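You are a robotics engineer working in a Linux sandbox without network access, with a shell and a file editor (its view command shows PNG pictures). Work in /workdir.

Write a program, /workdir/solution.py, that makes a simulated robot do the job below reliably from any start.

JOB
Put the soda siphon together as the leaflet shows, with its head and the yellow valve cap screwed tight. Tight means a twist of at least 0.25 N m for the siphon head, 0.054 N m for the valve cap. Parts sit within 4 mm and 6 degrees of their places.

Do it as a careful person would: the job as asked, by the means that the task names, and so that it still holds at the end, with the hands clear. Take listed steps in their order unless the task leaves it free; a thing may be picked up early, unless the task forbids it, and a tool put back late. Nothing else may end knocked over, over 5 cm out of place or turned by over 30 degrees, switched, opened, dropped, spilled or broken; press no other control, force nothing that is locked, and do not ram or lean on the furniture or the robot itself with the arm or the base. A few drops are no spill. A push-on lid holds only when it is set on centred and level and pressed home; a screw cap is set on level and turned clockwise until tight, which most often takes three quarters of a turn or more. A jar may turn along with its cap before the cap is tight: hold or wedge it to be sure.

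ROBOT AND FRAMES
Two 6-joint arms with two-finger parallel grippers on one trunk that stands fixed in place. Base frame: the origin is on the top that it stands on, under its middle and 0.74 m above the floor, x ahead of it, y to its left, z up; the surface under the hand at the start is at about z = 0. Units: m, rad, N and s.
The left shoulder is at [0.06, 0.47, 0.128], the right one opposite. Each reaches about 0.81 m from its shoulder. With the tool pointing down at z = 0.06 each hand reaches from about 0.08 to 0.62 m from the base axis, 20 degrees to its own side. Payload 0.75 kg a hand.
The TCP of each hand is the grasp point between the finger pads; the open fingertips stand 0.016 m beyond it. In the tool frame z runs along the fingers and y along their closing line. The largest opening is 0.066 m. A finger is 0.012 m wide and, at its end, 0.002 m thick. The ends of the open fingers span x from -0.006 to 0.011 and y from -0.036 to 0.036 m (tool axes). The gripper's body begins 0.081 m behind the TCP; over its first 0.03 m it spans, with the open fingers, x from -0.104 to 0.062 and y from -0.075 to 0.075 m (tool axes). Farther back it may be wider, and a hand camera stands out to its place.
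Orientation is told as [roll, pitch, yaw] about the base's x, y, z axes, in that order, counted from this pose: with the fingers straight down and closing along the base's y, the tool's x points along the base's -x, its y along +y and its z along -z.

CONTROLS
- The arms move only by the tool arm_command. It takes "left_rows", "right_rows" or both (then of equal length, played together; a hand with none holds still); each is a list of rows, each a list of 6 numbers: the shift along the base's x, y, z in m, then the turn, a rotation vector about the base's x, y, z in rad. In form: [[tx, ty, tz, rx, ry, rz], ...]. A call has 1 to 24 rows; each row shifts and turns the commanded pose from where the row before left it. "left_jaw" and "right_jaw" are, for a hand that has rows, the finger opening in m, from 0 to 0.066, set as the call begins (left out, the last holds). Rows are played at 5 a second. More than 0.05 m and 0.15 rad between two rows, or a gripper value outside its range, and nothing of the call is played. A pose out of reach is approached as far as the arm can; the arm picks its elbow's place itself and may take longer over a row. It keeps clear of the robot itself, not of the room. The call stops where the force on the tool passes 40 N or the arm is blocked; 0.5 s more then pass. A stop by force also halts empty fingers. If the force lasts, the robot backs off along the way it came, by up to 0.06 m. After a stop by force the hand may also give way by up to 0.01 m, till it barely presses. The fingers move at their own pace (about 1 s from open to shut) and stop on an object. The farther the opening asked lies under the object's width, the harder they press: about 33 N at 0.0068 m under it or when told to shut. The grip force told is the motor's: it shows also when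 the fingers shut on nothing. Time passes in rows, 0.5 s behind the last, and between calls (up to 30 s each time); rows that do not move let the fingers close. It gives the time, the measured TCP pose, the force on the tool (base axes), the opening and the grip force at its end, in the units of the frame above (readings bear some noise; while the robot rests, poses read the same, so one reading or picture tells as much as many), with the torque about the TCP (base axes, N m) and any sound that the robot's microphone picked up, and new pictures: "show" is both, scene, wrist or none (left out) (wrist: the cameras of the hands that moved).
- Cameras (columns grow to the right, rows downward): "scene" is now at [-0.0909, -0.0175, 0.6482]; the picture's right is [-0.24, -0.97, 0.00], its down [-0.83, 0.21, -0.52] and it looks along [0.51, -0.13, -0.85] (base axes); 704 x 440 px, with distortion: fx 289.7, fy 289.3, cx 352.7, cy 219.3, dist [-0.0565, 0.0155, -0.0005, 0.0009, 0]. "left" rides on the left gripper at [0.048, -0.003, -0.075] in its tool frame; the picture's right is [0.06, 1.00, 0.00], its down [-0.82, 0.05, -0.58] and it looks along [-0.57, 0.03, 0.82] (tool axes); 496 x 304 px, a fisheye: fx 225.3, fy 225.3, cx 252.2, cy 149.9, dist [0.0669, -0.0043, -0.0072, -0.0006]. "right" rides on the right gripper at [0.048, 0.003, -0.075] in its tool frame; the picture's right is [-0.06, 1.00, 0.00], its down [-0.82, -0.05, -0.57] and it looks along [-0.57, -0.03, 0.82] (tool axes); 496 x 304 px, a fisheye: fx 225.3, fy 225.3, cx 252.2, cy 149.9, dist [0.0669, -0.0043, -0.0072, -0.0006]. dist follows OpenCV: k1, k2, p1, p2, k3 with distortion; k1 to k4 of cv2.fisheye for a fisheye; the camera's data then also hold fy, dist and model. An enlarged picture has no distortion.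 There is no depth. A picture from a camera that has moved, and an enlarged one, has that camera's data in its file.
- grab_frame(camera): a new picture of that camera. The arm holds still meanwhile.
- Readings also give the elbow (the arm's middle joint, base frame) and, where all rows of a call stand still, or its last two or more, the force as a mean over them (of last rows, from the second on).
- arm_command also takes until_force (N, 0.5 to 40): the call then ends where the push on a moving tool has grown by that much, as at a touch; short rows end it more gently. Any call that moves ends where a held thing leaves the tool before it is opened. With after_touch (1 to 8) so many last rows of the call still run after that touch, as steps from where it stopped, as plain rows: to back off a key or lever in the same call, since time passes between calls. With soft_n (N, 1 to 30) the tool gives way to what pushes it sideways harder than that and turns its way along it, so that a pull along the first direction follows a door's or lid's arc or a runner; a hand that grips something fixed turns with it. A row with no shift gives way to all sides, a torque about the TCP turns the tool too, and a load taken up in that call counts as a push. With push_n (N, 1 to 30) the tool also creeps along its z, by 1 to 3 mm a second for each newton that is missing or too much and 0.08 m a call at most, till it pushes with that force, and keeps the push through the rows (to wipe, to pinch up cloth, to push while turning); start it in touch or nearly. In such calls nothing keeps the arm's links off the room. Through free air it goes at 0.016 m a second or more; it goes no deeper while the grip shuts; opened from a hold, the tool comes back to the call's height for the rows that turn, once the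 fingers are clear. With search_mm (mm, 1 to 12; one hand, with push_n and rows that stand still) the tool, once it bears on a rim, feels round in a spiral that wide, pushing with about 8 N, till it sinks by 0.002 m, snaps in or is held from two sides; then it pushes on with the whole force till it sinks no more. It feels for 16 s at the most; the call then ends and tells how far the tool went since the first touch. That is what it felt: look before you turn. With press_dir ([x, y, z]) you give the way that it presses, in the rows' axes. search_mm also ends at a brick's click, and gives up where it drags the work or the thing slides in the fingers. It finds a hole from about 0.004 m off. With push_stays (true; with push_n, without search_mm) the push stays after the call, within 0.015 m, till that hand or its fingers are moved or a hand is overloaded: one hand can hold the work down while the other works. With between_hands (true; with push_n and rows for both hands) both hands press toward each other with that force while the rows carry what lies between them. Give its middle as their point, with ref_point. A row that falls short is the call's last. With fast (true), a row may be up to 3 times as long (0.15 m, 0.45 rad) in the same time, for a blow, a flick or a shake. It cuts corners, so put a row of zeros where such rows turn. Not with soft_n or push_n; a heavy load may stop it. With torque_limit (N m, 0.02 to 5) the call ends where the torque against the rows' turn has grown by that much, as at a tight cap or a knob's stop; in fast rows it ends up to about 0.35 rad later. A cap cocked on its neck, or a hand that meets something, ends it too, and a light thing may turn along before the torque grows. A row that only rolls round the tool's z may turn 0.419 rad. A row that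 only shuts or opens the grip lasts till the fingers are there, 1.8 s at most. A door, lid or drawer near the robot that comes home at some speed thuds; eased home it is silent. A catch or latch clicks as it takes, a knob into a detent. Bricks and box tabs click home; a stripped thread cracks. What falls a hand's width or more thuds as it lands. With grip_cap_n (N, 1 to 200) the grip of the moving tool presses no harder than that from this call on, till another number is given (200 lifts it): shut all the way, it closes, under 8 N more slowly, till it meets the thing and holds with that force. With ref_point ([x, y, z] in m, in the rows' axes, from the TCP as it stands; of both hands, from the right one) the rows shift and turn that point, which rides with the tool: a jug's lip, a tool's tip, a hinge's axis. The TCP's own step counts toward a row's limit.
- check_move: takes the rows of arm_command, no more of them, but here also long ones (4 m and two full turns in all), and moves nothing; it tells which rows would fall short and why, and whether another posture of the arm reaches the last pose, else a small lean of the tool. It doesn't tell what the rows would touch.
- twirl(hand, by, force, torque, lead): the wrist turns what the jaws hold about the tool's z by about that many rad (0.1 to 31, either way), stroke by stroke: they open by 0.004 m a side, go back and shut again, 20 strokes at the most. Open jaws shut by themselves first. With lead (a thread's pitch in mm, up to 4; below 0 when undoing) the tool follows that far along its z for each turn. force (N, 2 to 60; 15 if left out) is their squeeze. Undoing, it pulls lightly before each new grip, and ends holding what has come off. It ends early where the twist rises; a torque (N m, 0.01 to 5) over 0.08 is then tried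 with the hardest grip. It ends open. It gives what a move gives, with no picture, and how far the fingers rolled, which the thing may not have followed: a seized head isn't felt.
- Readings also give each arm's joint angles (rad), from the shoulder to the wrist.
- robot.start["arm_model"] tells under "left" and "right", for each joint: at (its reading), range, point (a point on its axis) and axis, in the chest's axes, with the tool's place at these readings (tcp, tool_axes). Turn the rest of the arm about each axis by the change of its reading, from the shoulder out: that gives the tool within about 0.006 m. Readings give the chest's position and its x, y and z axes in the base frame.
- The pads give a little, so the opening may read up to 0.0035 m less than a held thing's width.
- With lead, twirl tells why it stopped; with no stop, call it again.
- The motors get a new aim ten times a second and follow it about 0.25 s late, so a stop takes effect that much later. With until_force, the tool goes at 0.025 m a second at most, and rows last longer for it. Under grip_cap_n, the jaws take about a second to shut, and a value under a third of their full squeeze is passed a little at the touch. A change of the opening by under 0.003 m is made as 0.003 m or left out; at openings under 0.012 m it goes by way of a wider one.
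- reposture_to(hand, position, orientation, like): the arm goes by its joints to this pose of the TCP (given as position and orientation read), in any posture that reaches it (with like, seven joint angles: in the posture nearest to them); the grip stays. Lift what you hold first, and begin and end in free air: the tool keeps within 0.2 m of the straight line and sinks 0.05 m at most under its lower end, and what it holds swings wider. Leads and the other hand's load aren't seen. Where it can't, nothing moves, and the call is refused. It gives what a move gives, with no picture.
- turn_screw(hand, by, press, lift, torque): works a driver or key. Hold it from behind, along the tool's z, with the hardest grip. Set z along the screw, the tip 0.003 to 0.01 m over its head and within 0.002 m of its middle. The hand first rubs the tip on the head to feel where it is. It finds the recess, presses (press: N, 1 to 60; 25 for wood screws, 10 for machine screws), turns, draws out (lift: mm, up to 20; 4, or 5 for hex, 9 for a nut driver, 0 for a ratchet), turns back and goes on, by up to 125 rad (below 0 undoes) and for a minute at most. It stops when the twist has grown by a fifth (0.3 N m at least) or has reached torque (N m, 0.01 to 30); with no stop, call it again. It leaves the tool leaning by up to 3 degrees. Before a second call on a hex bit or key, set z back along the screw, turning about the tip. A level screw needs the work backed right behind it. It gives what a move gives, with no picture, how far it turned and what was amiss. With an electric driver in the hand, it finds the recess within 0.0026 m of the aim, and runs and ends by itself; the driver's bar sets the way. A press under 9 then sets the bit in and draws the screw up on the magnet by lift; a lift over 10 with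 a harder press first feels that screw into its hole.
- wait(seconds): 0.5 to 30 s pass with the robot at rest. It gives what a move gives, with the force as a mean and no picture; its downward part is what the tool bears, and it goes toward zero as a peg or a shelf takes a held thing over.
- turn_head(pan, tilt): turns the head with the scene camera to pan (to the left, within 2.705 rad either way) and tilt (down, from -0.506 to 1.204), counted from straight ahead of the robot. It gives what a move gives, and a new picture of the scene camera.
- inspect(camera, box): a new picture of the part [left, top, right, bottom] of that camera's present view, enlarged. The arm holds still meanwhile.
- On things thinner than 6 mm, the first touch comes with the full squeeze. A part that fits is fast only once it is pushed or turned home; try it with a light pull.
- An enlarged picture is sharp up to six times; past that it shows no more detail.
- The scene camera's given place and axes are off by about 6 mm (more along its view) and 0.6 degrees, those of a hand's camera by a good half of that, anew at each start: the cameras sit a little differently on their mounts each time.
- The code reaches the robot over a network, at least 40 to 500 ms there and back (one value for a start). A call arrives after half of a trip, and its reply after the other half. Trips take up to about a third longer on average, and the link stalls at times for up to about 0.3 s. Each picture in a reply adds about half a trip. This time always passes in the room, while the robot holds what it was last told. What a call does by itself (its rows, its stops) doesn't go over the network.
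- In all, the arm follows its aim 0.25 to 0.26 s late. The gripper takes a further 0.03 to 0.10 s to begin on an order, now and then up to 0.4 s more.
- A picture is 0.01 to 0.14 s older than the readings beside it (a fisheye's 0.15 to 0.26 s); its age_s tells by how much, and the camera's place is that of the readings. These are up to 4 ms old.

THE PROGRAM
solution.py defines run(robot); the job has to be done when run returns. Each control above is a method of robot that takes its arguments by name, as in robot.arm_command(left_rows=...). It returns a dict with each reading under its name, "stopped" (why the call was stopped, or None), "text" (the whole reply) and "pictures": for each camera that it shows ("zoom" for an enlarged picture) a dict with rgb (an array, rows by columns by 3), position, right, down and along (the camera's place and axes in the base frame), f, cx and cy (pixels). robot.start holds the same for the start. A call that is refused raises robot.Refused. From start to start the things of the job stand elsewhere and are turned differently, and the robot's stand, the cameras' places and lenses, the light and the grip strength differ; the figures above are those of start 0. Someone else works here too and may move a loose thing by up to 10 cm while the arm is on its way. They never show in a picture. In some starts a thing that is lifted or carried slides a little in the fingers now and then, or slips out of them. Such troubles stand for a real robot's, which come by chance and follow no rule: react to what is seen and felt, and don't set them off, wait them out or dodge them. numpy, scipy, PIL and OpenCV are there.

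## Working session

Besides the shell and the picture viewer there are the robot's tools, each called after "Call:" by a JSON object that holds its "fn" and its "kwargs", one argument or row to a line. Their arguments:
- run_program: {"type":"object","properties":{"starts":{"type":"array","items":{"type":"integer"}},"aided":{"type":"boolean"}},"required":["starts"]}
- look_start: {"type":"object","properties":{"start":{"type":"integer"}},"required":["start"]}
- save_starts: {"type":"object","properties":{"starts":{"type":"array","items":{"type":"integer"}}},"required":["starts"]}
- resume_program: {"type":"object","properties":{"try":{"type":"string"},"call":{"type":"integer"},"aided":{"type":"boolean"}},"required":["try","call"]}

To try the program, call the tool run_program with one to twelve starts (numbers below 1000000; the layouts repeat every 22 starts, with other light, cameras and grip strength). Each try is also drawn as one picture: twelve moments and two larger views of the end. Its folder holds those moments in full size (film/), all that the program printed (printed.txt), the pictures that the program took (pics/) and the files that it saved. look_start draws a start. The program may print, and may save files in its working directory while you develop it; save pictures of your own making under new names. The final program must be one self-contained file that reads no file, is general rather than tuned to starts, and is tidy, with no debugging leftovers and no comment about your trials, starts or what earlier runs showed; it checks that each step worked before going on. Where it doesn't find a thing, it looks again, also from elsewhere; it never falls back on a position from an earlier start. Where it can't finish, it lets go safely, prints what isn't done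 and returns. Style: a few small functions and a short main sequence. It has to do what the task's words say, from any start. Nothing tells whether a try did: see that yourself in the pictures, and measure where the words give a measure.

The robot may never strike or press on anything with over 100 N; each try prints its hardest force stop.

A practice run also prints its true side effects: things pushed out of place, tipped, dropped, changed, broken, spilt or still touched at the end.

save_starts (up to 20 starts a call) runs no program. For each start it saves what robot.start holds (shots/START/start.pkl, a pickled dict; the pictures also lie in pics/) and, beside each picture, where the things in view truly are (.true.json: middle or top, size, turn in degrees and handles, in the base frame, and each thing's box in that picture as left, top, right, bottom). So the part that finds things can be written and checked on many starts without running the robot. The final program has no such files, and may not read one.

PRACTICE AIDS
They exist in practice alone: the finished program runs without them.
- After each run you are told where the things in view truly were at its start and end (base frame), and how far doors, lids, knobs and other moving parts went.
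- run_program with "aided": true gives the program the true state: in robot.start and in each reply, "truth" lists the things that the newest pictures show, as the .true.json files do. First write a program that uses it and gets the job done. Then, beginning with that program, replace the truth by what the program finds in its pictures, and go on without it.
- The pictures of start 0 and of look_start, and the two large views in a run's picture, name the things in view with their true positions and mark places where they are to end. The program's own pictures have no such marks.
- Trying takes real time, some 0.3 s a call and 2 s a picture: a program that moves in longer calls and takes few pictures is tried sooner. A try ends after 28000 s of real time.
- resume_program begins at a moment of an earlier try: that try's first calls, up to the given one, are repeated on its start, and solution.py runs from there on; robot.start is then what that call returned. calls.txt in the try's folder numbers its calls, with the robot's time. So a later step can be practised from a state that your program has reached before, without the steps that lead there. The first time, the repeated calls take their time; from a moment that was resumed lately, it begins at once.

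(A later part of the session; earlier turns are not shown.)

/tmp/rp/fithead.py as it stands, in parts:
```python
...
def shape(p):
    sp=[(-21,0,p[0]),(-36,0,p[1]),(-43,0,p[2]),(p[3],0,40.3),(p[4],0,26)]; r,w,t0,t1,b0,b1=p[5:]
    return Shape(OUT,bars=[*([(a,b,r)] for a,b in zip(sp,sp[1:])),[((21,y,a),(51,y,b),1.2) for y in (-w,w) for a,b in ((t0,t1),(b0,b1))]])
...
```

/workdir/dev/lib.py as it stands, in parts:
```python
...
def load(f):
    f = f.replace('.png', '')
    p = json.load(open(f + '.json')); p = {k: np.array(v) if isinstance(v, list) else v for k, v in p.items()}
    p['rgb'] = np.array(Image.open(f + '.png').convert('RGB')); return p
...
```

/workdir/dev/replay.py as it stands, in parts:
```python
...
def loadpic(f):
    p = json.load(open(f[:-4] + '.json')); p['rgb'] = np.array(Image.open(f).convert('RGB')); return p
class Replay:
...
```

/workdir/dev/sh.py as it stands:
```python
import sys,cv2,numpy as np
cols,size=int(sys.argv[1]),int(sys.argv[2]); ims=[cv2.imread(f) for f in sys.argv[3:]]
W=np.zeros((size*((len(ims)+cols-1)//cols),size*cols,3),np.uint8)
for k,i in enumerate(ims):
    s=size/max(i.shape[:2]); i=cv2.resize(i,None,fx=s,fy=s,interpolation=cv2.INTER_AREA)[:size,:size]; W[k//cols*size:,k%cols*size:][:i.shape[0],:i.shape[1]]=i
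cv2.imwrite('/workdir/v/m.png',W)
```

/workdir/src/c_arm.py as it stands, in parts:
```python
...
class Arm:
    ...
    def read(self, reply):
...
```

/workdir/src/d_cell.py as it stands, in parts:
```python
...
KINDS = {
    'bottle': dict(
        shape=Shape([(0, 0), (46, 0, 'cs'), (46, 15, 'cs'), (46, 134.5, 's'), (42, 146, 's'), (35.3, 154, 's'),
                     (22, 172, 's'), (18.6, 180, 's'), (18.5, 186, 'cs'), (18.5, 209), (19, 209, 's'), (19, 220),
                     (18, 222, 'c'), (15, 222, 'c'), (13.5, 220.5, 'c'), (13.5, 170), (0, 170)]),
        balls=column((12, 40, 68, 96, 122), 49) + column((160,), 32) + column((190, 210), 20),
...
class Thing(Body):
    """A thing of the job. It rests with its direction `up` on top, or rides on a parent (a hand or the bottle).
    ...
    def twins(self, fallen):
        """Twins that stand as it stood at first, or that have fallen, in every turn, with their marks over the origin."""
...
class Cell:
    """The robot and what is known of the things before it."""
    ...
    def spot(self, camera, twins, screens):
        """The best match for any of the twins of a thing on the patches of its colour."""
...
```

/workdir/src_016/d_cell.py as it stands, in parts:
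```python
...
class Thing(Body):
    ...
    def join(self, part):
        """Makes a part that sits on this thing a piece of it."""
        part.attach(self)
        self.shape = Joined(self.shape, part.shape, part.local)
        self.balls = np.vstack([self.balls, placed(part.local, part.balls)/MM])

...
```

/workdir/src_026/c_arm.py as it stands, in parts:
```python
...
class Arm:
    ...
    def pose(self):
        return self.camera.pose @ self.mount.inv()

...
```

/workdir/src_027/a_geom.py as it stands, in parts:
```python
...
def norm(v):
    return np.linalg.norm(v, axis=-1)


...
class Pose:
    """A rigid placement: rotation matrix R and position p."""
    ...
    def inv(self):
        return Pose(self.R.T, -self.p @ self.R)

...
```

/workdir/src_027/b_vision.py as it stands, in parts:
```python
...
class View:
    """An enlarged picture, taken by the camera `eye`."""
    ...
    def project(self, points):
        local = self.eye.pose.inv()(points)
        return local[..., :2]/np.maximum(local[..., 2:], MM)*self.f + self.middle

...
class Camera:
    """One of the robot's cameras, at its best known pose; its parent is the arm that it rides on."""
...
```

View /workdir/v/m.png

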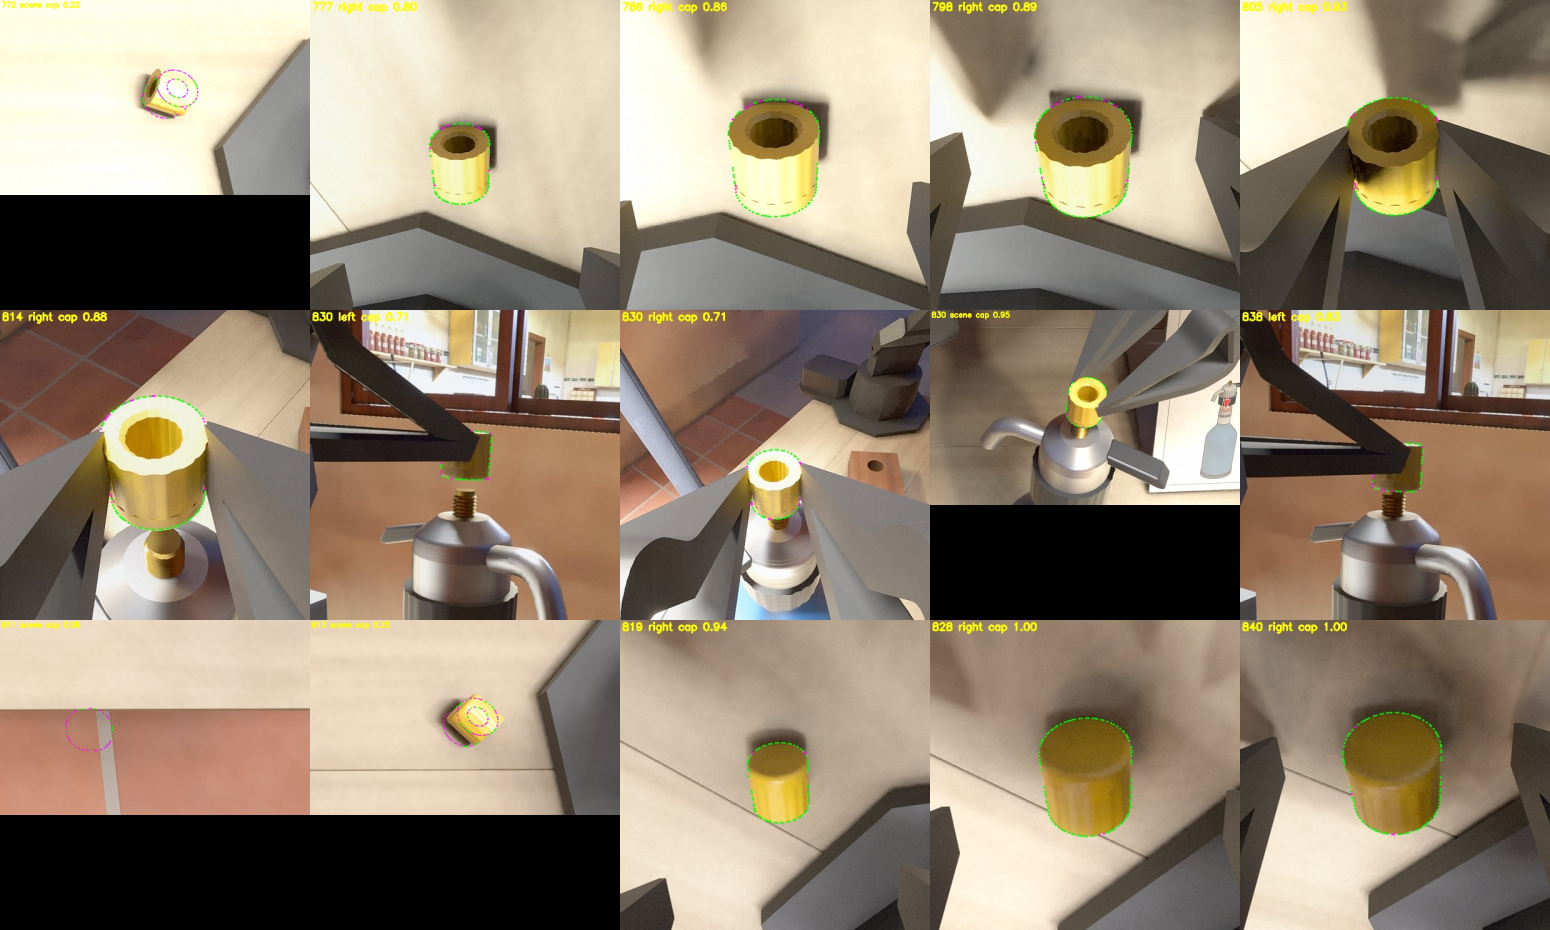

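```bash
cd /workdir; for r in 400 401 402 403; do echo $r $(ls runs/028_start$r/pics/*.png | wc -l); done; ls runs/028_start402/pics/*.png | xargs -n1 basename | tr '\n' ' ' | cut -c1-2500; echo; cat runs/028_start402/pics/$(ls runs/028_start402/pics | grep zoom.json | tail -1); sed -n '780,783p' runs/028_start402/calls.txt | cut -c1-200; ls dev; cat dev/tools.py | head -40
```

```text
400 196
401 379
402 366
403 366
000_left.png 000_right.png 000_scene.png 001_scene.png 008_zoom.png 010_zoom.png 017_zoom.png 020_zoom.png 022_scene.png 023_zoom.png 024_scene.png 025_zoom.png 026_scene.png 027_zoom.png 028_zoom.png 029_scene.png 030_zoom.png 031_scene.png 032_zoom.png 033_scene.png 034_zoom.png 042_zoom.png 051_zoom.png 064_zoom.png 084_zoom.png 095_zoom.png 098_zoom.png 1000_zoom.png 1002_zoom.png 1004_zoom.png 1005_zoom.png 1006_zoom.png 1009_zoom.png 100_zoom.png 1010_zoom.png 1011_zoom.png 1016_zoom.png 1017_zoom.png 1018_zoom.png 101_zoom.png 1025_zoom.png 1026_zoom.png 1027_zoom.png 102_zoom.png 1033_zoom.png 1034_zoom.png 1035_zoom.png 1040_zoom.png 1041_zoom.png 1042_zoom.png 1044_zoom.png 1058_zoom.png 1067_zoom.png 1069_zoom.png 106_zoom.png 1071_zoom.png 1072_zoom.png 1073_zoom.png 1076_zoom.png 1077_zoom.png 1078_zoom.png 107_zoom.png 1083_zoom.png 1084_zoom.png 1085_zoom.png 108_zoom.png 1092_zoom.png 1093_zoom.png 1094_zoom.png 1099_zoom.png 1100_zoom.png 1101_zoom.png 1106_zoom.png 1107_zoom.png 1108_zoom.png 1110_zoom.png 1124_zoom.png 1131_zoom.png 1133_zoom.png 1135_zoom.png 1136_zoom.png 1137_zoom.png 1140_zoom.png 1141_zoom.png 1142_zoom.png 1149_zoom.png 114_zoom.png 1150_zoom.png 1151_zoom.png 1158_zoom.png 1159_zoom.png 115_zoom.png 1160_zoom.png 1165_zoom.png 1166_zoom.png 1167_zoom.png 116_zoom.png 1173_zoom.png 1174_zoom.png 1175_zoom.png 1177_zoom.png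 1192_zoom.png 1200_zoom.png 1202_zoom.png 1204_zoom.png 1205_zoom.png 1206_zoom.png 1209_zoom.png 1210_zoom.png 1211_zoom.png 1217_zoom.png 1218_zoom.png 1219_zoom.png 1226_zoom.png 1227_zoom.png 1228_zoom.png 1233_zoom.png 1234_zoom.png 1235_zoom.png 1240_zoom.png 1241_zoom.png 1242_zoom.png 1244_zoom.png 1256_zoom.png 1264_zoom.png 1267_zoom.png 1269_zoom.png 126_zoom.png 1270_zoom.png 1271_zoom.png 1274_zoom.png 1275_zoom.png 1276_zoom.png 127_zoom.png 1281_zoom.png 1282_zoom.png 1283_zoom.png 128_zoom.png 1290_zoom.png 1291_zoom.png 1292_zoom.png 1297_zoom.png 1298_zoom.png 1299_zoom.png 1304_zoom.png 1305_zoom.png 1306_zoom.png 1308_zoom.png 1319_zoom.png 1328_zoom.png 1330_zoom.png 1332_zoom.png 1333_zoom.png 1334_zoom.png 1337_zoom.png 1338_zoom.png 1339_zoom.png 1346_zoom.png 1347_zoom.png 1348_zoom.png 1355_zoom.png 1356_zoom.png 1357_zoom.png 1362_zoom.png 1363_zoom.png 1364_zoom.png 1369_zoom.png 1370_zoom.png 1371_zoom.png 1373_zoom.png 137_zoom.png 1385_zoom.png 138_zoom.png 1394_zoom.png 1396_zoom.png 1398_zoom.png 1399_zoom.png 139_zoom.png 1400_zoom.png 1403_zoom.png 1404_zoom.png

{"position": [-0.0979, 0.0, 0.6397], "right": [0.0008, -1.0, 0.0], "down": [-0.9125, -0.0007, -0.4092], "along": [0.4092, 0.0003, -0.9125], "f": 1130.1, "cx": 250.7, "cy": 295.3, "age_s": 0.091}780 1321.1 s arm_command
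781 1322.1 s arm_command
782 1323.0 s arm_command
783 1323.9 s arm_command
an1.py
an2.py
an3.py
an4.py
base0.py
blob.py
blob2.py
blob3.py
blob4.py
c1.py
capfit.py
cases.py
dry.py
dryall.py
drydrop.py
e1.py
e2.py
e3.py
ed.py
events.py
fingerfit.py
gt.pkl
h1.py
headfit.py
kin.py
lg.sh
lib.py
plan.py
replay.py
resid.py
ringfit.py
robust.py
sh.py
shadow.py
shapefit.py
shapes0.py
simarm.py
tools.py
vis.py
import json, glob, os, time
from PIL import Image
np.set_printoptions(precision=4, suppress=True, linewidth=200)
def load(f):
    f = f.replace('.png', '')
    p = json.load(open(f + '.json')); p = {k: np.array(v) if isinstance(v, list) else v for k, v in p.items()}
    p['rgb'] = np.array(Image.open(f + '.png').convert('RGB')); return p
def overlay(view, bodies, blockers=(), up=2, crop=True, gain=True):
    im = view.rgb.astype(np.float32)
    if gain: im = 255*(im/255)**0.6
    im = cv2.resize(im.astype(np.uint8), None, fx=up, fy=up, interpolation=cv2.INTER_CUBIC); allp = []
    for b in bodies:
        P, px, n = view.outline(b, [*bodies, *blockers])
        if not len(P): continue
        off, clear = view.edges(px, n, 2); allp.append(px)
        for p, o, c in zip(px, off, clear):
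            cv2.circle(im, tuple(np.round(((p + .5)*up - .5)*16).astype(int)), 14, (0, 255, 0) if abs(o) < 1.2 and c > .2 else (255, 0, 255), -1, cv2.LINE_AA, 4)
    if crop and allp:
        a = np.vstack(allp)*up; lo = np.maximum(a.min(0) - 40, 0).astype(int); hi = (a.max(0) + 40).astype(int)
        im = im[lo[1]:hi[1], lo[0]:hi[0]]
    return im
def sheet(ims, out, cols=3, size=520):
    rows = (len(ims) + cols - 1)//cols; W = np.zeros((rows*size, cols*size, 3), np.uint8)
    for k, im in enumerate(ims):
        s = size/max(im.shape[:2]); im = cv2.resize(im, None, fx=s, fy=s, interpolation=cv2.INTER_AREA)[:size, :size]
        W[(k//cols)*size:(k//cols)*size + im.shape[0], (k % cols)*size:(k % cols)*size + im.shape[1]] = im
    Image.fromarray(W).save(out)
```

```bash
cd /workdir; cat dev/ed.py; sed -n 1,40p dev/events.py; for d in runs/02[2-8]_*; do grep -H "locate" $d/log.txt | awk -F'[][]' '{n=$2+0; if (n>60) print}' | grep "array" | sed -E 's/runs\/([^/]*)\/log.txt:\[ *([0-9]+)[^]]*\] *locate ([a-z]\.[a-z]+).*\(array\(([^)]*)\), ([-0-9]+)\).*/\1 \2 \3 \4 \5/' | cut -c1-90; done
```

```text
def sub(f,a,b,c=1):
    s=open(f).read(); assert a in s,(f,a); open(f,'w').write(s.replace(a,b) if c==0 else s.replace(a,b,c))
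def between(f,a,b,new):
    s=open(f).read(); i=s.index(a); j=s.index(b,i) if b else len(s); open(f,'w').write(s[:i]+new+s[j:])
A,B,C,D,J,G='src/a_geom.py','src/b_vision.py','src/c_arm.py','src/d_cell.py','src/e_job.py','src/debug.py'
"""Replays recorded runs with their own program and dumps what they looked at and did: ev/RUN.pkl"""
import sys, os, pickle, tempfile, numpy as np
sys.path.insert(0,'/workdir/dev')
from replay import Replay, Done
from multiprocessing import Pool
def dump(name):
    run='/workdir/runs/'+name; os.chdir(tempfile.mkdtemp()); G={}
    src=open(run+'/solution.py').read().replace("    if m: draw(","    if 0: draw(")
    exec(src,G); R=Replay(run); E=[]; S=dict(inside=0)
    Cell=G.get('_Cell') or G['Cell']; Thing=G['Thing']
    P=lambda p: p and (p.R,p.p); N=lambda o: o and (getattr(o,'name',None) or o.side)
    def snap(c): return dict(scene=P(c.scene.pose),mounts=[P(a.mount) for a in c.arms],offsets=[a.offset.copy() for a in c.arms],
        things={t.name:dict(pose=P(t.pose),local=P(t.local),parent=N(t.parent),sunk=t.sunk,level=t.level,up=getattr(t,'up',np.eye(3)[2]),squash=t.squash,fitted=t.fitted) for t in c.things})
    _o=Cell.observe
    def observe(c,cams,things,points,radius,doubt):
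        S['cell']=c; n=R.n; before=snap(c); S['inside']+=1
        try: r=_o(c,cams,things,points,radius,doubt)
        finally: S['inside']-=1
        pics=[(R.log[i][1]['camera'],R.pics[i]) for i in range(n,R.n) if i in R.pics]
        E.append(dict(kind='observe',n=n+1,end=R.n,pics=pics,things=[t.name for t in things],points=np.array(points),radius=radius,doubt=doubt,before=before,after=snap(c),seen=[(v.eye.name,t.name) for v,t in r],caller=[f.f_code.co_name for f in (sys._getframe(1),sys._getframe(2),sys._getframe(3))]))
        return r
    Cell.observe=observe
    _a=Thing.attach
    def attach(t,parent):
        _a(t,parent)
        if not S['inside']: E.append(dict(kind='attach',n=R.n,name=t.name,parent=N(parent),local=P(t.local),caller=sys._getframe(1).f_code.co_name))
    Thing.attach=attach
    _s=Cell.shift_bottle
    def shift(c,s): _s(c,s); E.append(dict(kind='shift',n=R.n,shift=np.array(s)))
    Cell.shift_bottle=shift
    _adj=G['adjust']
    def adjust(ms,*a,**k):
        if sys._getframe(1).f_code.co_name=='locate': S['m']=ms[0]
        return _adj(ms,*a,**k)
    G['adjust']=adjust
    _l=Cell.locate
    def locate(c,cam,t):
        r=_l(c,cam,t)
        if r:
            m=S['m']; E.append(dict(kind='locate',n=R.n,camera=cam.name,name=t.name,rel=P(cam.pose.inv()@t.pose),after=snap(c),pic=dict(rgb=m.view.rgb,f=m.view.f,cx=m.view.middle[0],cy=m.view.middle[1]),match=tuple(m[2:])))
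022_start24 568 s.cap [ 166., -263.,    9.] -90
022_start26 493 s.hea [  33., -310.,   23.] -224
022_start26 497 s.cap [  22., -359.,    9.] -90
022_start26 576 s.hea [  71., -322.,   23.] -259
022_start35 110 s.sle [76., 64., 15.] -61
025_start45 110 s.sle [380., 133.,  15.] -50
025_start45 198 s.sle [436.,  87.,  15.] -92
runs/025_start45/log.txt:[379  543s  518w  90c]   locate s.rin 4/160 d0.9, s.rin 5/166 d5.
runs/025_start45/log.txt:[399  587s  563w 101c]   locate l.rin 4/180 d5.2, l.rin 2/53 d3.6
runs/025_start45/log.txt:[415  628s  609w 114c]   locate l.rin 5/173 d2.3, l.rin 3/192 d4.
runs/025_start45/log.txt:[436  665s  653w 124c]   locate l.rin 5/98 d1.8, l.rin 4/142 d0.3
025_start45 449 r.rin [ 656., -271.,    7.] -270
runs/025_start45/log.txt:[487  734s  763w 158c]   locate s.rin 6/163 d1.1, s.rin 4/167 d6.
runs/025_start45/log.txt:[509  777s  807w 169c]   locate l.rin 13/141 d1.9, l.rin 13/111 d
runs/025_start45/log.txt:[526  819s  853w 182c]   locate l.rin 3/93 d3.1, l.rin 5/142 d2.1
runs/025_start45/log.txt:[548  856s  900w 192c]   locate l.rin 6/82 d0.8, l.rin 3/149 d0.6
025_start45 569 r.rin [ 647., -274.,    7.] -90
runs/025_start45/log.txt:[611  967s 1050w 238c]   locate s.rin 5/160 d1.0, s.rin 5/160 d8.
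runs/025_start45/log.txt:[630 1011s 1082w 247c]   locate l.rin 11/138 d5.2, l.rin 8/112 d1
runs/025_start45/log.txt:[643 1048s 1114w 257c]   locate l.rin 2/158 d8.9, l.rin 7/159 d4.
runs/025_start45/log.txt:[665 1081s 1157w 267c]   locate l.rin 6/156 d5.7, l.rin 6/94 d0.7
025_start45 680 r.rin [ 646., -273.,    7.] -90
runs/025_start45/log.txt:[721 1177s 1284w 304c]   locate s.rin 6/161 d0.3, s.rin 1/161 d10
runs/025_start45/log.txt:[742 1221s 1323w 313c]   locate l.rin 4/84 d2.5, l.rin 11/139 d3.
runs/025_start45/log.txt:[756 1260s 1360w 324c]   locate l.rin 7/141 d2.1, l.rin 3/88 d1.0
runs/025_start45/log.txt:[776 1295s 1396w 333c]   locate l.rin 8/78 d0.5, l.rin 5/141 d3.9
025_start45 794 r.rin [ 651., -271.,    7.] -90
runs/025_start45/log.txt:[835 1395s 1530w 376c]   locate s.rin 5/158 d0.7, s.rin 5/162 d2.
025_start45 855 l.rin [434., 287.,  18.] -172
025_start45 895 s.rin [198., -14.,  17.] -182
runs/025_start45/log.txt:[1003 1686s 1880w 451c]   locate s.rin 10/160 d0.8, s.rin 6/189 d
runs/025_start45/log.txt:[1022 1734s 1918w 464c]   locate l.rin 15/125 d2.4, l.rin 3/181 d
runs/025_start45/log.txt:[1040 1776s 1963w 479c]   locate l.rin 3/157 d4.9, l.rin 4/148 d3
runs/025_start45/log.txt:[1062 1816s 2012w 495c]   locate l.rin 11/120 d1.5, l.rin 5/151 d
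025_start45 1085 r.rin [ 462., -504.,   17.] -210
runs/025_start45/log.txt:[1125 1933s 2163w 548c]   locate s.rin 6/195 d5.5, s.rin 6/189 d1
runs/025_start45/log.txt:[1142 1976s 2196w 558c]   locate l.rin 11/126 d2.2, l.rin 2/186 d
runs/025_start45/log.txt:[1157 2014s 2232w 570c]   locate l.rin 2/152 d1.4, l.rin 5/173 d6
runs/025_start45/log.txt:[1180 2050s 2284w 586c]   locate l.rin 12/124 d0.5, l.rin 4/157 d
runs/025_start45/log.txt:[1199 2091s 2336w 605c]   locate r.rin 8/114 d0.9, r.rin 16/147 d
runs/025_start45/log.txt:[1224 2132s 2393w 627c]   locate r.rin 9/127 d10.7, r.rin 5/152 d
runs/025_start45/log.txt:[1237 2184s 2426w 637c]   locate r.rin 5/148 d0.6, r.rin 4/147 d4
runs/025_start45/log.txt:[1270 2218s 2501w 662c]   locate s.rin 13/197 d0.2, s.rin 13/179 
runs/025_start45/log.txt:[1289 2261s 2542w 672c]   locate l.rin 10/119 d2.8, l.rin 7/184 d
runs/025_start45/log.txt:[1304 2301s 2582w 683c]   locate l.rin 24/33 d3.0, l.rin 4/196 d6
runs/025_start45/log.txt:[1326 2335s 2632w 697c]   locate l.rin 12/118 d1.3, l.rin 8/77 d2
025_start45 1350 r.rin [269.,  86.,  51.] -114
runs/025_start45/log.txt:[1392 2448s 2783w 750c]   locate s.rin 7/191 d1.3, s.rin 8/198 d1
runs/025_start45/log.txt:[1410 2494s 2818w 762c]   locate l.rin 13/128 d2.4, l.rin 7/167 d
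runs/025_start45/log.txt:[1428 2534s 2861w 777c]   locate l.rin 2/158 d4.1, l.rin 1/168 d1
runs/025_start45/log.txt:[1447 2573s 2901w 789c]   locate l.rin 11/120 d1.2, l.rin 5/154 d
runs/025_start45/log.txt:[1469 2608s 2955w 808c]   locate r.rin 8/112 d1.0, r.rin 17/119 d
runs/025_start45/log.txt:[1494 2652s 3016w 830c]   locate r.rin 14/137 d2.8, r.rin 9/149 d
runs/025_start45/log.txt:[1509 2703s 3051w 843c]   locate r.rin 6/149 d0.8, r.rin 4/142 d1
runs/025_start45/log.txt:[1542 2741s 3124w 870c]   locate s.rin 5/195 d5.8, s.rin 7/181 d1
025_start45 1559 l.rin [316., 251.,  17.] -18
025_start47 107 s.sle [308., 170.,  15.] -31
025_start47 176 s.sle [277., 177.,  15.] -16
025_start47 349 s.rin [386., 126.,   7.] -270
025_start47 443 s.rin [376., 122.,  18.] -66
025_start47 610 s.tub [115., 258.,  27.] -136
025_start47 753 s.tub [421., 401.,   6.] -209
runs/025_start47/log.txt:[973 1369s 1564w 338c]   locate s.hea 12/336 d6.6, s.hea 10/348 d
runs/025_start47/log.txt:[995 1478s 1657w 384c]   locate l.hea 22/35 d2.7, l.hea 40/53 d2.
runs/025_start47/log.txt:[1014 1550s 1749w 431c]   locate l.hea 1/201 d12.8, l.hea 21/27 d
runs/025_start47/log.txt:[1038 1618s 1856w 483c]   locate l.hea 6/184 d12.0, l.hea 9/186 d
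runs/025_start47/log.txt:[1061 1690s 1968w 543c]   locate r.hea 15/326 d1.7, r.hea 15/311 
runs/025_start47/log.txt:[1087 1770s 2101w 615c]   locate r.hea 18/276 d3.8, r.hea 17/276 
runs/025_start47/log.txt:[1109 1865s 2202w 667c]   locate r.hea 8/241 d11.1, r.hea 11/246 
runs/025_start47/log.txt:[1136 1935s 2391w 777c]   locate s.hea 10/348 d7.1, s.hea 15/329 
runs/025_start47/log.txt:[1158 2059s 2495w 828c]   locate l.hea 13/41 d2.6, l.hea 14/41 d4
runs/025_start47/log.txt:[1180 2135s 2604w 882c]   locate l.hea 2/161 d4.8, l.hea 7/155 d2
runs/025_start47/log.txt:[1204 2210s 2703w 930c]   locate l.hea 15/193 d17.6, l.hea 4/25 d
runs/025_start47/log.txt:[1227 2279s 2820w 996c]   locate r.hea 15/286 d3.8, r.hea 15/319 
runs/025_start47/log.txt:[1253 2365s 2933w 1055c]   locate r.hea 6/276 d3.0, r.hea 6/268 d
runs/025_start47/log.txt:[1277 2448s 3044w 1113c]   locate r.hea 14/244 d5.9, r.hea 13/232
runs/025_start47/log.txt:[1304 2524s 3234w 1223c]   locate s.hea 12/341 d6.5, s.hea 3/353 
runs/025_start47/log.txt:[1326 2647s 3347w 1283c]   locate l.hea 1/120 d4.5, l.hea 9/223 d
runs/025_start47/log.txt:[1348 2732s 3465w 1347c]   locate l.hea 6/163 d4.1, l.hea 5/176 d
runs/025_start47/log.txt:[1372 2819s 3570w 1400c]   locate l.hea 7/132 d1.1, l.hea 10/148 
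runs/025_start47/log.txt:[1395 2893s 3685w 1468c]   locate r.hea 13/310 d2.9, r.hea 14/311
runs/025_start47/log.txt:[1421 2979s 3812w 1537c]   locate r.hea 19/268 d1.8, r.hea 18/279
runs/025_start47/log.txt:[1444 3072s 3928w 1600c]   locate r.hea 11/245 d4.2, r.hea 11/229
runs/025_start47/log.txt:[1471 3153s 4112w 1708c]   locate s.hea 12/366 d2.4, s.hea 14/351
runs/025_start47/log.txt:[1494 3275s 4229w 1774c]   locate l.hea 20/23 d6.4, l.hea 2/76 d1
runs/025_start47/log.txt:[1516 3366s 4338w 1834c]   locate l.hea 4/157 d4.9, l.hea 5/149 d
runs/025_start47/log.txt:[1540 3448s 4429w 1884c]   locate l.hea 17/239 d15.5, l.hea 2/90 
runs/025_start47/log.txt:[1563 3519s 4552w 1953c]   locate r.hea 15/314 d2.5, r.hea 15/308
runs/025_start47/log.txt:[1589 3607s 4681w 2026c]   locate r.hea 6/278 d4.8, r.hea 9/262 d
runs/025_start47/log.txt:[1612 3703s 4786w 2087c]   locate r.hea 15/244 d6.3, r.hea 13/237
runs/025_start47/log.txt:[1639 3782s 4955w 2189c]   locate s.hea 12/339 d1.8, s.hea 14/359
runs/025_start47/log.txt:[1662 3898s 5045w 2242c]   locate l.hea 1/44 d0.3, l.hea 16/68 d5
runs/025_start47/log.txt:[1684 3976s 5153w 2302c]   locate l.hea 5/165 d2.1, l.hea 3/155 d
runs/025_start47/log.txt:[1708 4058s 5246w 2351c]   locate l.hea 2/74 d0.8, l.hea 8/130 d2
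runs/025_start47/log.txt:[1732 4127s 5351w 2411c]   locate r.hea 15/310 d2.7, r.hea 14/301
runs/025_start47/log.txt:[1757 4206s 5466w 2480c]   locate r.hea 17/268 d0.9, r.hea 16/268
runs/025_start47/log.txt:[1781 4298s 5570w 2539c]   locate r.hea 11/243 d0.8, r.hea 13/238
runs/025_start47/log.txt:[1808 4375s 5735w 2644c]   locate s.hea 8/348 d1.9, s.hea 9/372 d
runs/025_start47/log.txt:[1832 4495s 5837w 2706c]   locate l.hea 0/80 d0.3, l.hea 19/51 d0
runs/025_start47/log.txt:[1854 4583s 5947w 2769c]   locate l.hea 3/153 d5.5, l.hea 6/165 d
runs/025_start47/log.txt:[1878 4668s 6034w 2817c]   locate l.hea 16/197 d10.0, l.hea 4/143
runs/025_start47/log.txt:[1902 4736s 6149w 2885c]   locate r.hea 16/318 d3.8, r.hea 15/305
runs/025_start47/log.txt:[1928 4824s 6262w 2951c]   locate r.hea 7/279 d3.4, r.hea 11/259 
runs/025_start47/log.txt:[1951 4913s 6389w 3027c]   locate r.hea 7/231 d5.3, r.hea 16/233 
runs/025_start47/log.txt:[1978 5007s 6570w 3137c]   locate s.hea 12/366 d0.7, s.hea 13/362
runs/025_start47/log.txt:[2001 5131s 6665w 3192c]   locate l.hea 19/25 d3.4, l.hea 1/97 d2
runs/025_start47/log.txt:[2022 5211s 6761w 3248c]   locate l.hea 5/161 d0.9, l.hea 5/164 d
runs/025_start47/log.txt:[2046 5290s 6842w 3293c]   locate l.hea 0/6 d2.8, l.hea 10/149 d2
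runs/025_start47/log.txt:[2070 5355s 6931w 3346c]   locate r.hea 16/318 d3.1, r.hea 13/297
runs/025_start47/log.txt:[2096 5426s 7030w 3406c]   locate r.hea 16/268 d1.8, r.hea 16/266
runs/025_start47/log.txt:[2119 5511s 7103w 3448c]   locate r.hea 11/243 d8.3, r.hea 13/239
runs/025_start47/log.txt:[2146 5570s 7232w 3532c]   locate s.hea 13/336 d0.5, s.hea 10/344
runs/025_start47/log.txt:[2169 5668s 7308w 3576c]   locate l.hea 25/52 d1.6, l.hea 18/71 d
runs/025_start47/log.txt:[2191 5738s 7400w 3633c]   locate l.hea 5/191 d2.4, l.hea 5/157 d
runs/025_start47/log.txt:[2215 5816s 7479w 3676c]   locate l.hea 16/179 d12.9, l.hea 11/14
runs/025_start47/log.txt:[2239 5880s 7572w 3730c]   locate r.hea 15/290 d6.6, r.hea 15/298
runs/025_start47/log.txt:[2265 5953s 7689w 3801c]   locate r.hea 6/281 d2.6, r.hea 9/259 d
runs/025_start47/log.txt:[2287 6048s 7764w 3844c]   locate r.hea 14/244 d1.3, r.hea 11/242
runs/025_start47/log.txt:[2314 6108s 7910w 3936c]   locate s.hea 12/328 d1.8, s.hea 15/336
runs/025_start47/log.txt:[2338 6214s 7995w 3987c]   locate l.hea 17/41 d2.3, l.hea 10/42 d
runs/025_start47/log.txt:[2360 6291s 8087w 4039c]   locate l.hea 4/160 d5.6, l.hea 9/159 d
runs/025_start47/log.txt:[2384 6365s 8167w 4085c]   locate l.hea 5/24 d0.6, l.hea 2/50 d4.
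runs/025_start47/log.txt:[2408 6431s 8271w 4147c]   locate r.hea 15/303 d3.2, r.hea 16/312
runs/025_start47/log.txt:[2434 6512s 8368w 4204c]   locate r.hea 18/274 d3.6, r.hea 16/266
runs/025_start47/log.txt:[2458 6593s 8464w 4259c]   locate r.hea 11/251 d7.2, r.hea 13/243
runs/025_start47/log.txt:[2485 6667s 8604w 4348c]   locate s.hea 12/338 d1.4, s.hea 13/366
runs/025_start47/log.txt:[2508 6770s 8675w 4387c]   locate l.hea 29/26 d3.1, l.hea 37/25 d
runs/025_start47/log.txt:[2530 6834s 8769w 4439c]   locate l.hea 7/164 d2.1, l.hea 6/160 d
runs/025_start47/log.txt:[2555 6908s 8853w 4485c]   locate l.hea 18/36 d6.8, l.hea 4/162 d
runs/025_start47/log.txt:[2581 6973s 8948w 4539c]   locate r.hea 15/300 d4.0, r.hea 13/295
runs/025_start47/log.txt:[2607 7048s 9066w 4610c]   locate r.hea 19/272 d1.6, r.hea 16/265
runs/025_start47/log.txt:[2631 7143s 9160w 4663c]   locate r.hea 12/236 d2.7, r.hea 8/245 
runs/025_start47/log.txt:[2658 7214s 9301w 4750c]   locate s.hea 12/344 d2.8, s.hea 14/327
runs/025_start47/log.txt:[2681 7316s 9390w 4797c]   locate l.hea 2/108 d4.4, l.hea 20/57 d
runs/025_start47/log.txt:[2703 7388s 9496w 4853c]   locate l.hea 7/158 d0.7, l.hea 7/177 d
runs/025_start47/log.txt:[2727 7467s 9594w 4908c]   locate l.hea 24/141 d11.8, l.hea 2/97 
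runs/025_start47/log.txt:[2751 7541s 9736w 4988c]   locate r.hea 14/317 d1.2, r.hea 15/318
runs/025_start47/log.txt:[2777 7641s 9890w 5073c]   locate r.hea 16/267 d4.8, r.hea 17/278
runs/025_start47/log.txt:[2799 7749s 9996w 5125c]   locate r.hea 13/241 d3.0, r.hea 13/261
026_start221 846 s.cap [  66., -236.,    9.] -90
026_start233 363 s.hea [ 152., -132.,   36.] -53
026_start234 475 r.tub [225., 148.,  48.] -39
026_start234 585 l.tub [639.,  61.,   7.] -262
026_start234 809 l.tub [573.,  90.,  28.] 20
026_start234 872 l.tub [602., 111.,   7.] -176
026_start234 910 s.tub [-169.,  404.,    8.] -90
027_start300 715 s.cap [  91., -226.,   10.] 70
027_start328 271 s.rin [267., 430.,   7.] -90
028_start400 458 s.hea [ 143., -323.,   23.] -55
028_start400 813 s.cap [  91., -328.,   10.] -53
028_start402 434 s.hea [ 138., -153.,   23.] -79
028_start402 772 s.cap [ 133., -349.,   10.] -201
028_start403 366 s.hea [ 119., -124.,   36.] -102grep: runs/023_start26/log.txt: No such file or directory
grep: runs/024_start26/log.txt: No such file or directory
```

```bash
cd /workdir; sed -n 1,30p dev/replay.py; grep -h "FORCED" runs/025_start47/log.txt | cut -c1-90; python3 dev/sh.py 2 700 runs/025_start47/film/11_*.png runs/021_start24/film/11_*.png
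```

```text
"""Replays a recorded run offline: Replay(run) is a robot that returns the recorded replies."""
import pickle, json, glob, os, numpy as np
from PIL import Image
class Done(BaseException): pass
def loadpic(f):
    p = json.load(open(f[:-4] + '.json')); p['rgb'] = np.array(Image.open(f).convert('RGB')); return p
class Replay:
    class Refused(Exception): pass
    def __init__(s, run, stop=10**9):
        k = run.rstrip('/').split('start')[-1]
        s.start = pickle.load(open(run + '/start.pkl' if os.path.exists(run + '/start.pkl') else f'/workdir/shots/{k}/start.pkl', 'rb'))
        s.log = pickle.load(open(run + '/log.pkl', 'rb')); s.n = 0; s.stop = stop
        pics = sorted(f for f in glob.glob(run + '/pics/*.png') if not os.path.basename(f).startswith('000'))
        pics.sort(key=lambda f: int(os.path.basename(f).split('_')[0]))
        s.pics = dict(zip([i for i, l in enumerate(s.log) if l[0] in ('inspect', 'turn_head', 'grab_frame')], pics))
    def __getattr__(s, name):
        if name.startswith('__'): raise AttributeError(name)
        def f(**k):
            if s.n >= min(s.stop, len(s.log)): raise Done
            n, kk, r = s.log[s.n]
            if n != name: print('diverged at', s.n + 1, n, name); raise Done
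            r = dict(r)
            if s.n in s.pics: r['pictures'] = {s.pics[s.n].split('_')[-1][:-4]: loadpic(s.pics[s.n])}
            s.n += 1
            return r
        return f
[ 80  108s  108w  20c] FORCED DROP neck sleeve [244.  54. 253.]
[323  424s  398w  71c] FORCED DROP sealing ring [257. 171. 296.]
[585  799s  797w 138c] FORCED DROP riser tube [220. 209. 475.]
[931 1312s 1366w 234c] FORCED DROP siphon head [ 131. -124.  325.]
```

View /workdir/v/m.png

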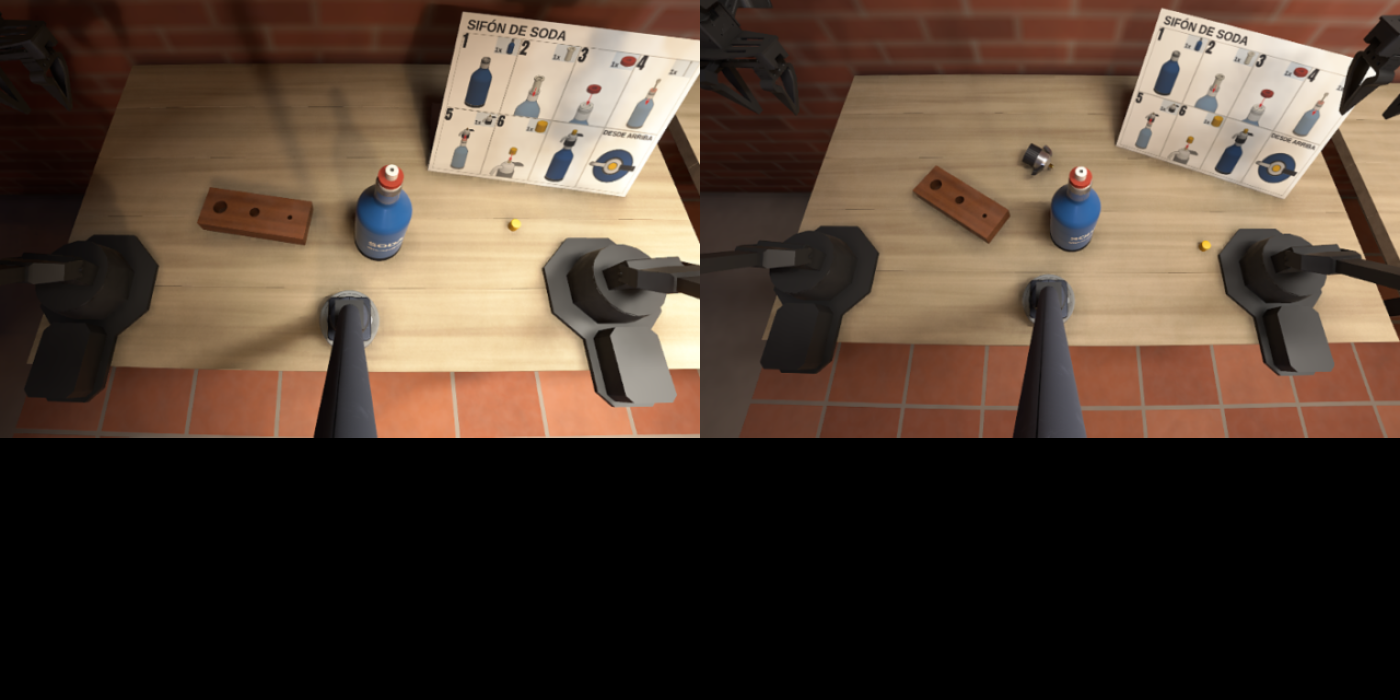

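```bash
cd /workdir; grep -h "siphon head" runs/021_start24/printed.txt | head -2 | cut -c1-100; python3 - <<'E'
import pickle
L=pickle.load(open('/workdir/runs/021_start24/log.pkl','rb'))
for l in L[::-1]:
    t=[t for t in l[2].get('truth') or [] if t['name']=='siphon head']
    if t: print(t[0]['centre'],t[0]['tilt']); break
E
cat > dev/fallen.py <<'E'
"""Offline test of Cell.spot on recorded pictures of fallen parts: python3 dev/fallen.py [name filter]"""
import sys,os,pickle,time,numpy as np
sys.path.insert(0,'/workdir/dev')
from replay import Replay, loadpic
from multiprocessing import Pool
G={}; exec(''.join(open('/workdir/src/'+f).read() for f in ('a_geom.py','b_vision.py','c_arm.py','d_cell.py','e_job.py')),G); globals().update({k:v for k,v in G.items() if k[0]!='_'})
np.set_printoptions(precision=2,suppress=True,linewidth=200)
CASES=eval(open('/workdir/dev/fallen_cases.txt').read())
def job(c):
    run,n,name,xy=c; R=Replay('/workdir/runs/'+run); t=Thing([k for k in KINDS if name in k][0]); t.handled=True
    P=np.r_[np.array(xy)*1e-3,.015]; best=None
    for i in range(n-30,n+1):
        if i in R.pics and R.log[i][0]=='inspect' and R.log[i][1]['camera']=='scene':
            p=loadpic(R.pics[i]); cam=Camera(None,'scene',p); l=cam.pose.inv()(P); px=l[:2]/l[2]*p['f']+[p['cx'],p['cy']]
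            d=norm(px-np.array(p['rgb'].shape[1::-1])/2)*l[2]/p['f']
            if best is None or d<=best[0]+.002: best=d,p,cam
    d,p,cam=best; view=View(p,cam); ray=cam.pose.R@np.r_[np.array(p['rgb'].shape[1::-1])/2-view.middle,p['f']]
    cam.zoom=lambda *a: view; cam.patches=lambda tint,h,r: [cam.pose.p+ray*(h-cam.pose.p[2])/ray[2]]
    cell=Cell.__new__(Cell); cell.block=Pose(p=-Z+X*9); seen=[]; _s=G['search']
    def search(v,b,*a):
        m=_s(v,b,*a); seen.append(f"{np.degrees(np.arccos(b.up[2])):.0f}{'' if b.shape.round else ',%.0f'%np.degrees(np.arctan2(b.up[1],-b.up[0]))}:{m.score*100:.0f}/{np.count_nonzero(m.weights)}"); return m
    G['search']=search; t0=time.process_time(); scr=np.array([[9,9,9,.01]])
    m=cell.spot(cam,[*t.twins(False)],scr); m=(G.get('richer') or better)(m,cell.spot(cam,[*t.twins(True)],scr)); G['search']=_s
    im=(255*(view.rgb/255.)**.8).astype(np.uint8)[...,::-1].copy(); px=view.project(m.body.pose(m.points))
    for q,w in zip(px,m.weights): cv2.circle(im,tuple(int(v) for v in q*16),14,(0,255,0) if w else (255,0,255),-1,cv2.LINE_AA,4)
    lo=np.maximum(px.min(0)-25,0).astype(int); hi=(px.max(0)+25).astype(int); cv2.imwrite(f'/workdir/v/f_{name}_{run}_{n}.png',im[lo[1]:hi[1],lo[0]:hi[0]])
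    return f"{run}@{n} {name} d{d*1e3:.0f} {time.process_time()-t0:.0f}s => {m.score:.2f} z{m.body.pose.z} | "+' '.join(seen)
with Pool(2) as pool:
    for s in pool.imap(job,[c for c in CASES if not sys.argv[1:] or c[2] in sys.argv[1:]]): print(s,flush=True)
E
cat > dev/fallen_cases.txt <<'E'
[('022_start26',493,'head',(33,-310)),('022_start26',576,'head',(71,-322)),('028_start400',458,'head',(143,-323)),('028_start402',434,'head',(138,-153)),
('028_start403',508,'head',(197,-147)),('028_start401',417,'head',(114,-342)),('028_start403',366,'head',(119,-124)),('026_start233',363,'head',(152,-132)),
('027_start300',715,'cap',(91,-226)),('028_start400',813,'cap',(91,-328)),('028_start402',772,'cap',(133,-349)),('022_start24',568,'cap',(166,-263)),('026_start221',846,'cap',(66,-236)),
('022_start35',110,'sleeve',(76,64)),('025_start45',110,'sleeve',(380,133)),('025_start45',198,'sleeve',(436,87)),('025_start47',107,'sleeve',(308,170)),('025_start47',176,'sleeve',(277,177)),
('025_start45',895,'sealing',(198,-14)),('025_start47',349,'sealing',(386,126)),('025_start47',443,'sealing',(376,122)),('027_start328',271,'sealing',(267,430))]
E
export OMP_NUM_THREADS=1 OPENBLAS_NUM_THREADS=1; python3 dev/fallen.py
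```

```text
Setback: the siphon head is not where it was seen.
Setback: the siphon head is nowhere to be seen.
[0.331, 0.021, 0.023] 102
022_start26@493 head d23 11s => 0.66 z[-0.75  0.63 -0.19] | 0,180:17/93 0,180:17/100 102,-110:35/209 102,78:65/332 102,110:65/321 102,94:66/330 102,-94:38/218 102,-78:42/231
022_start26@576 head d25 9s => 0.76 z[-0.25  0.95 -0.2 ] | 0,180:20/125 0,180:19/103 102,78:47/260 102,-110:21/94 102,-78:40/244 102,110:76/351 102,94:75/352 102,-94:42/247
028_start400@458 head d15 9s => 0.85 z[ 0.63 -0.76 -0.19] | 0,180:19/108 0,180:25/143 102,78:47/255 102,-94:45/255 102,94:51/264 102,-78:52/252 102,110:85/317 102,-110:44/253
028_start402@434 head d18 9s => 0.74 z[-0.15  0.97 -0.21] | 0,180:16/76 0,180:18/89 102,110:40/171 102,94:50/191 102,78:48/192 102,-110:63/239 102,-78:71/240 102,-94:74/249
028_start403@508 head d2 10s => 0.28 z[ 0.95  0.17 -0.26] | nan,180:13/62 0,180:18/78 102,110:22/89 102,-78:28/99 102,94:21/92 102,78:23/84 102,-110:21/83 102,-94:26/96
028_start401@417 head d24 11s => 0.21 z[ 0.18  0.95 -0.24] | 0,180:17/82 0,180:19/88 102,-78:15/82 102,110:16/61 102,-94:20/82 102,94:18/86 102,78:17/78 102,-110:21/97
028_start403@366 head d7 8s => 0.83 z[-0.01 -0.    1.  ] | 0,180:63/262 0,180:83/313 102,-94:16/55 102,110:18/72 102,94:14/51 102,78:18/61 102,-110:15/62 102,-78:20/64
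026_start233@363 head d15 8s => 0.85 z[ 0. -0.  1.] | 0,180:85/370 nan,180:51/294 102,110:20/78 102,-78:26/97 102,-110:23/77 102,-94:22/80 102,94:17/67 102,78:21/71
027_start300@715 cap d1 1s => 0.80 z[-0.94  0.35  0.03] | 0:20/26 90:80/59 180:20/35
028_start400@813 cap d12 1s => 0.78 z[ 0.77  0.64 -0.  ] | 0:12/22 90:78/58 180:30/46
028_start402@772 cap d12 1s => 0.71 z[-0.37 -0.93  0.03] | 0:11/23 90:71/82 180:20/37
022_start24@568 cap d12 1s => 0.99 z[-0.03  0.01  1.  ] | 0:99/65 90:28/33 180:58/78
026_start221@846 cap d14 1s => 0.85 z[-0.01  0.01  1.  ] | 0:85/59 90:36/36 180:62/70
022_start35@110 sleeve d2 2s => 0.74 z[0.87 0.48 0.08] | 0:12/37 84:74/165 180:13/44 0:9/40
025_start45@110 sleeve d7 2s => 0.46 z[0.76 0.64 0.1 ] | 0:10/33 84:46/139 0:14/50 180:15/52
025_start45@198 sleeve d0 3s => 0.66 z[ 0.99 -0.04  0.1 ] | 0:21/63 84:66/180 0:23/92 180:26/81
025_start47@107 sleeve d4 2s => 0.57 z[0.52 0.85 0.08] | 0:19/47 84:57/153 180:16/53 0:22/66
025_start47@176 sleeve d8 2s => 0.51 z[0.28 0.95 0.1 ] | 0:11/37 84:51/137 0:11/48 180:23/66
025_start45@895 sealing d25 2s => 0.32 z[-0.04 -1.   -0.01] | 0:12/39 90:32/39 180:6/25 0:4/19
025_start47@349 sealing d8 2s => 0.76 z[-0.01 -0.   -1.  ] | 0:39/85 90:37/59 0:58/118 180:76/157
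025_start47@443 sealing d3 2s => 0.84 z[-0.92 -0.4   0.  ] | 0:35/70 90:84/136 180:29/62 0:38/74
027_start328@271 sealing d6 2s => 0.94 z[-0. -0.  1.] | 0:73/180 90:55/108 180:54/136 0:94/178/workdir/dev/fallen.py:21: RuntimeWarning: invalid value encountered in arccos
  m=_s(v,b,*a); seen.append(f"{np.degrees(np.arccos(b.up[2])):.0f}{'' if b.shape.round else ',%.0f'%np.degrees(np.arctan2(b.up[1],-b.up[0]))}:{m.score*100:.0f}/{np.count_nonzero(m.weights)}"); return m
/workdir/dev/fallen.py:21: RuntimeWarning: invalid value encountered in arccos
  m=_s(v,b,*a); seen.append(f"{np.degrees(np.arccos(b.up[2])):.0f}{'' if b.shape.round else ',%.0f'%np.degrees(np.arctan2(b.up[1],-b.up[0]))}:{m.score*100:.0f}/{np.count_nonzero(m.weights)}"); return m
```

```bash
cd /workdir; python3 dev/sh.py 6 260 v/f_sleeve* v/f_sealing* v/f_cap* v/f_head_022* v/f_head_028_start40[02]*
```

```text
(no output)
```

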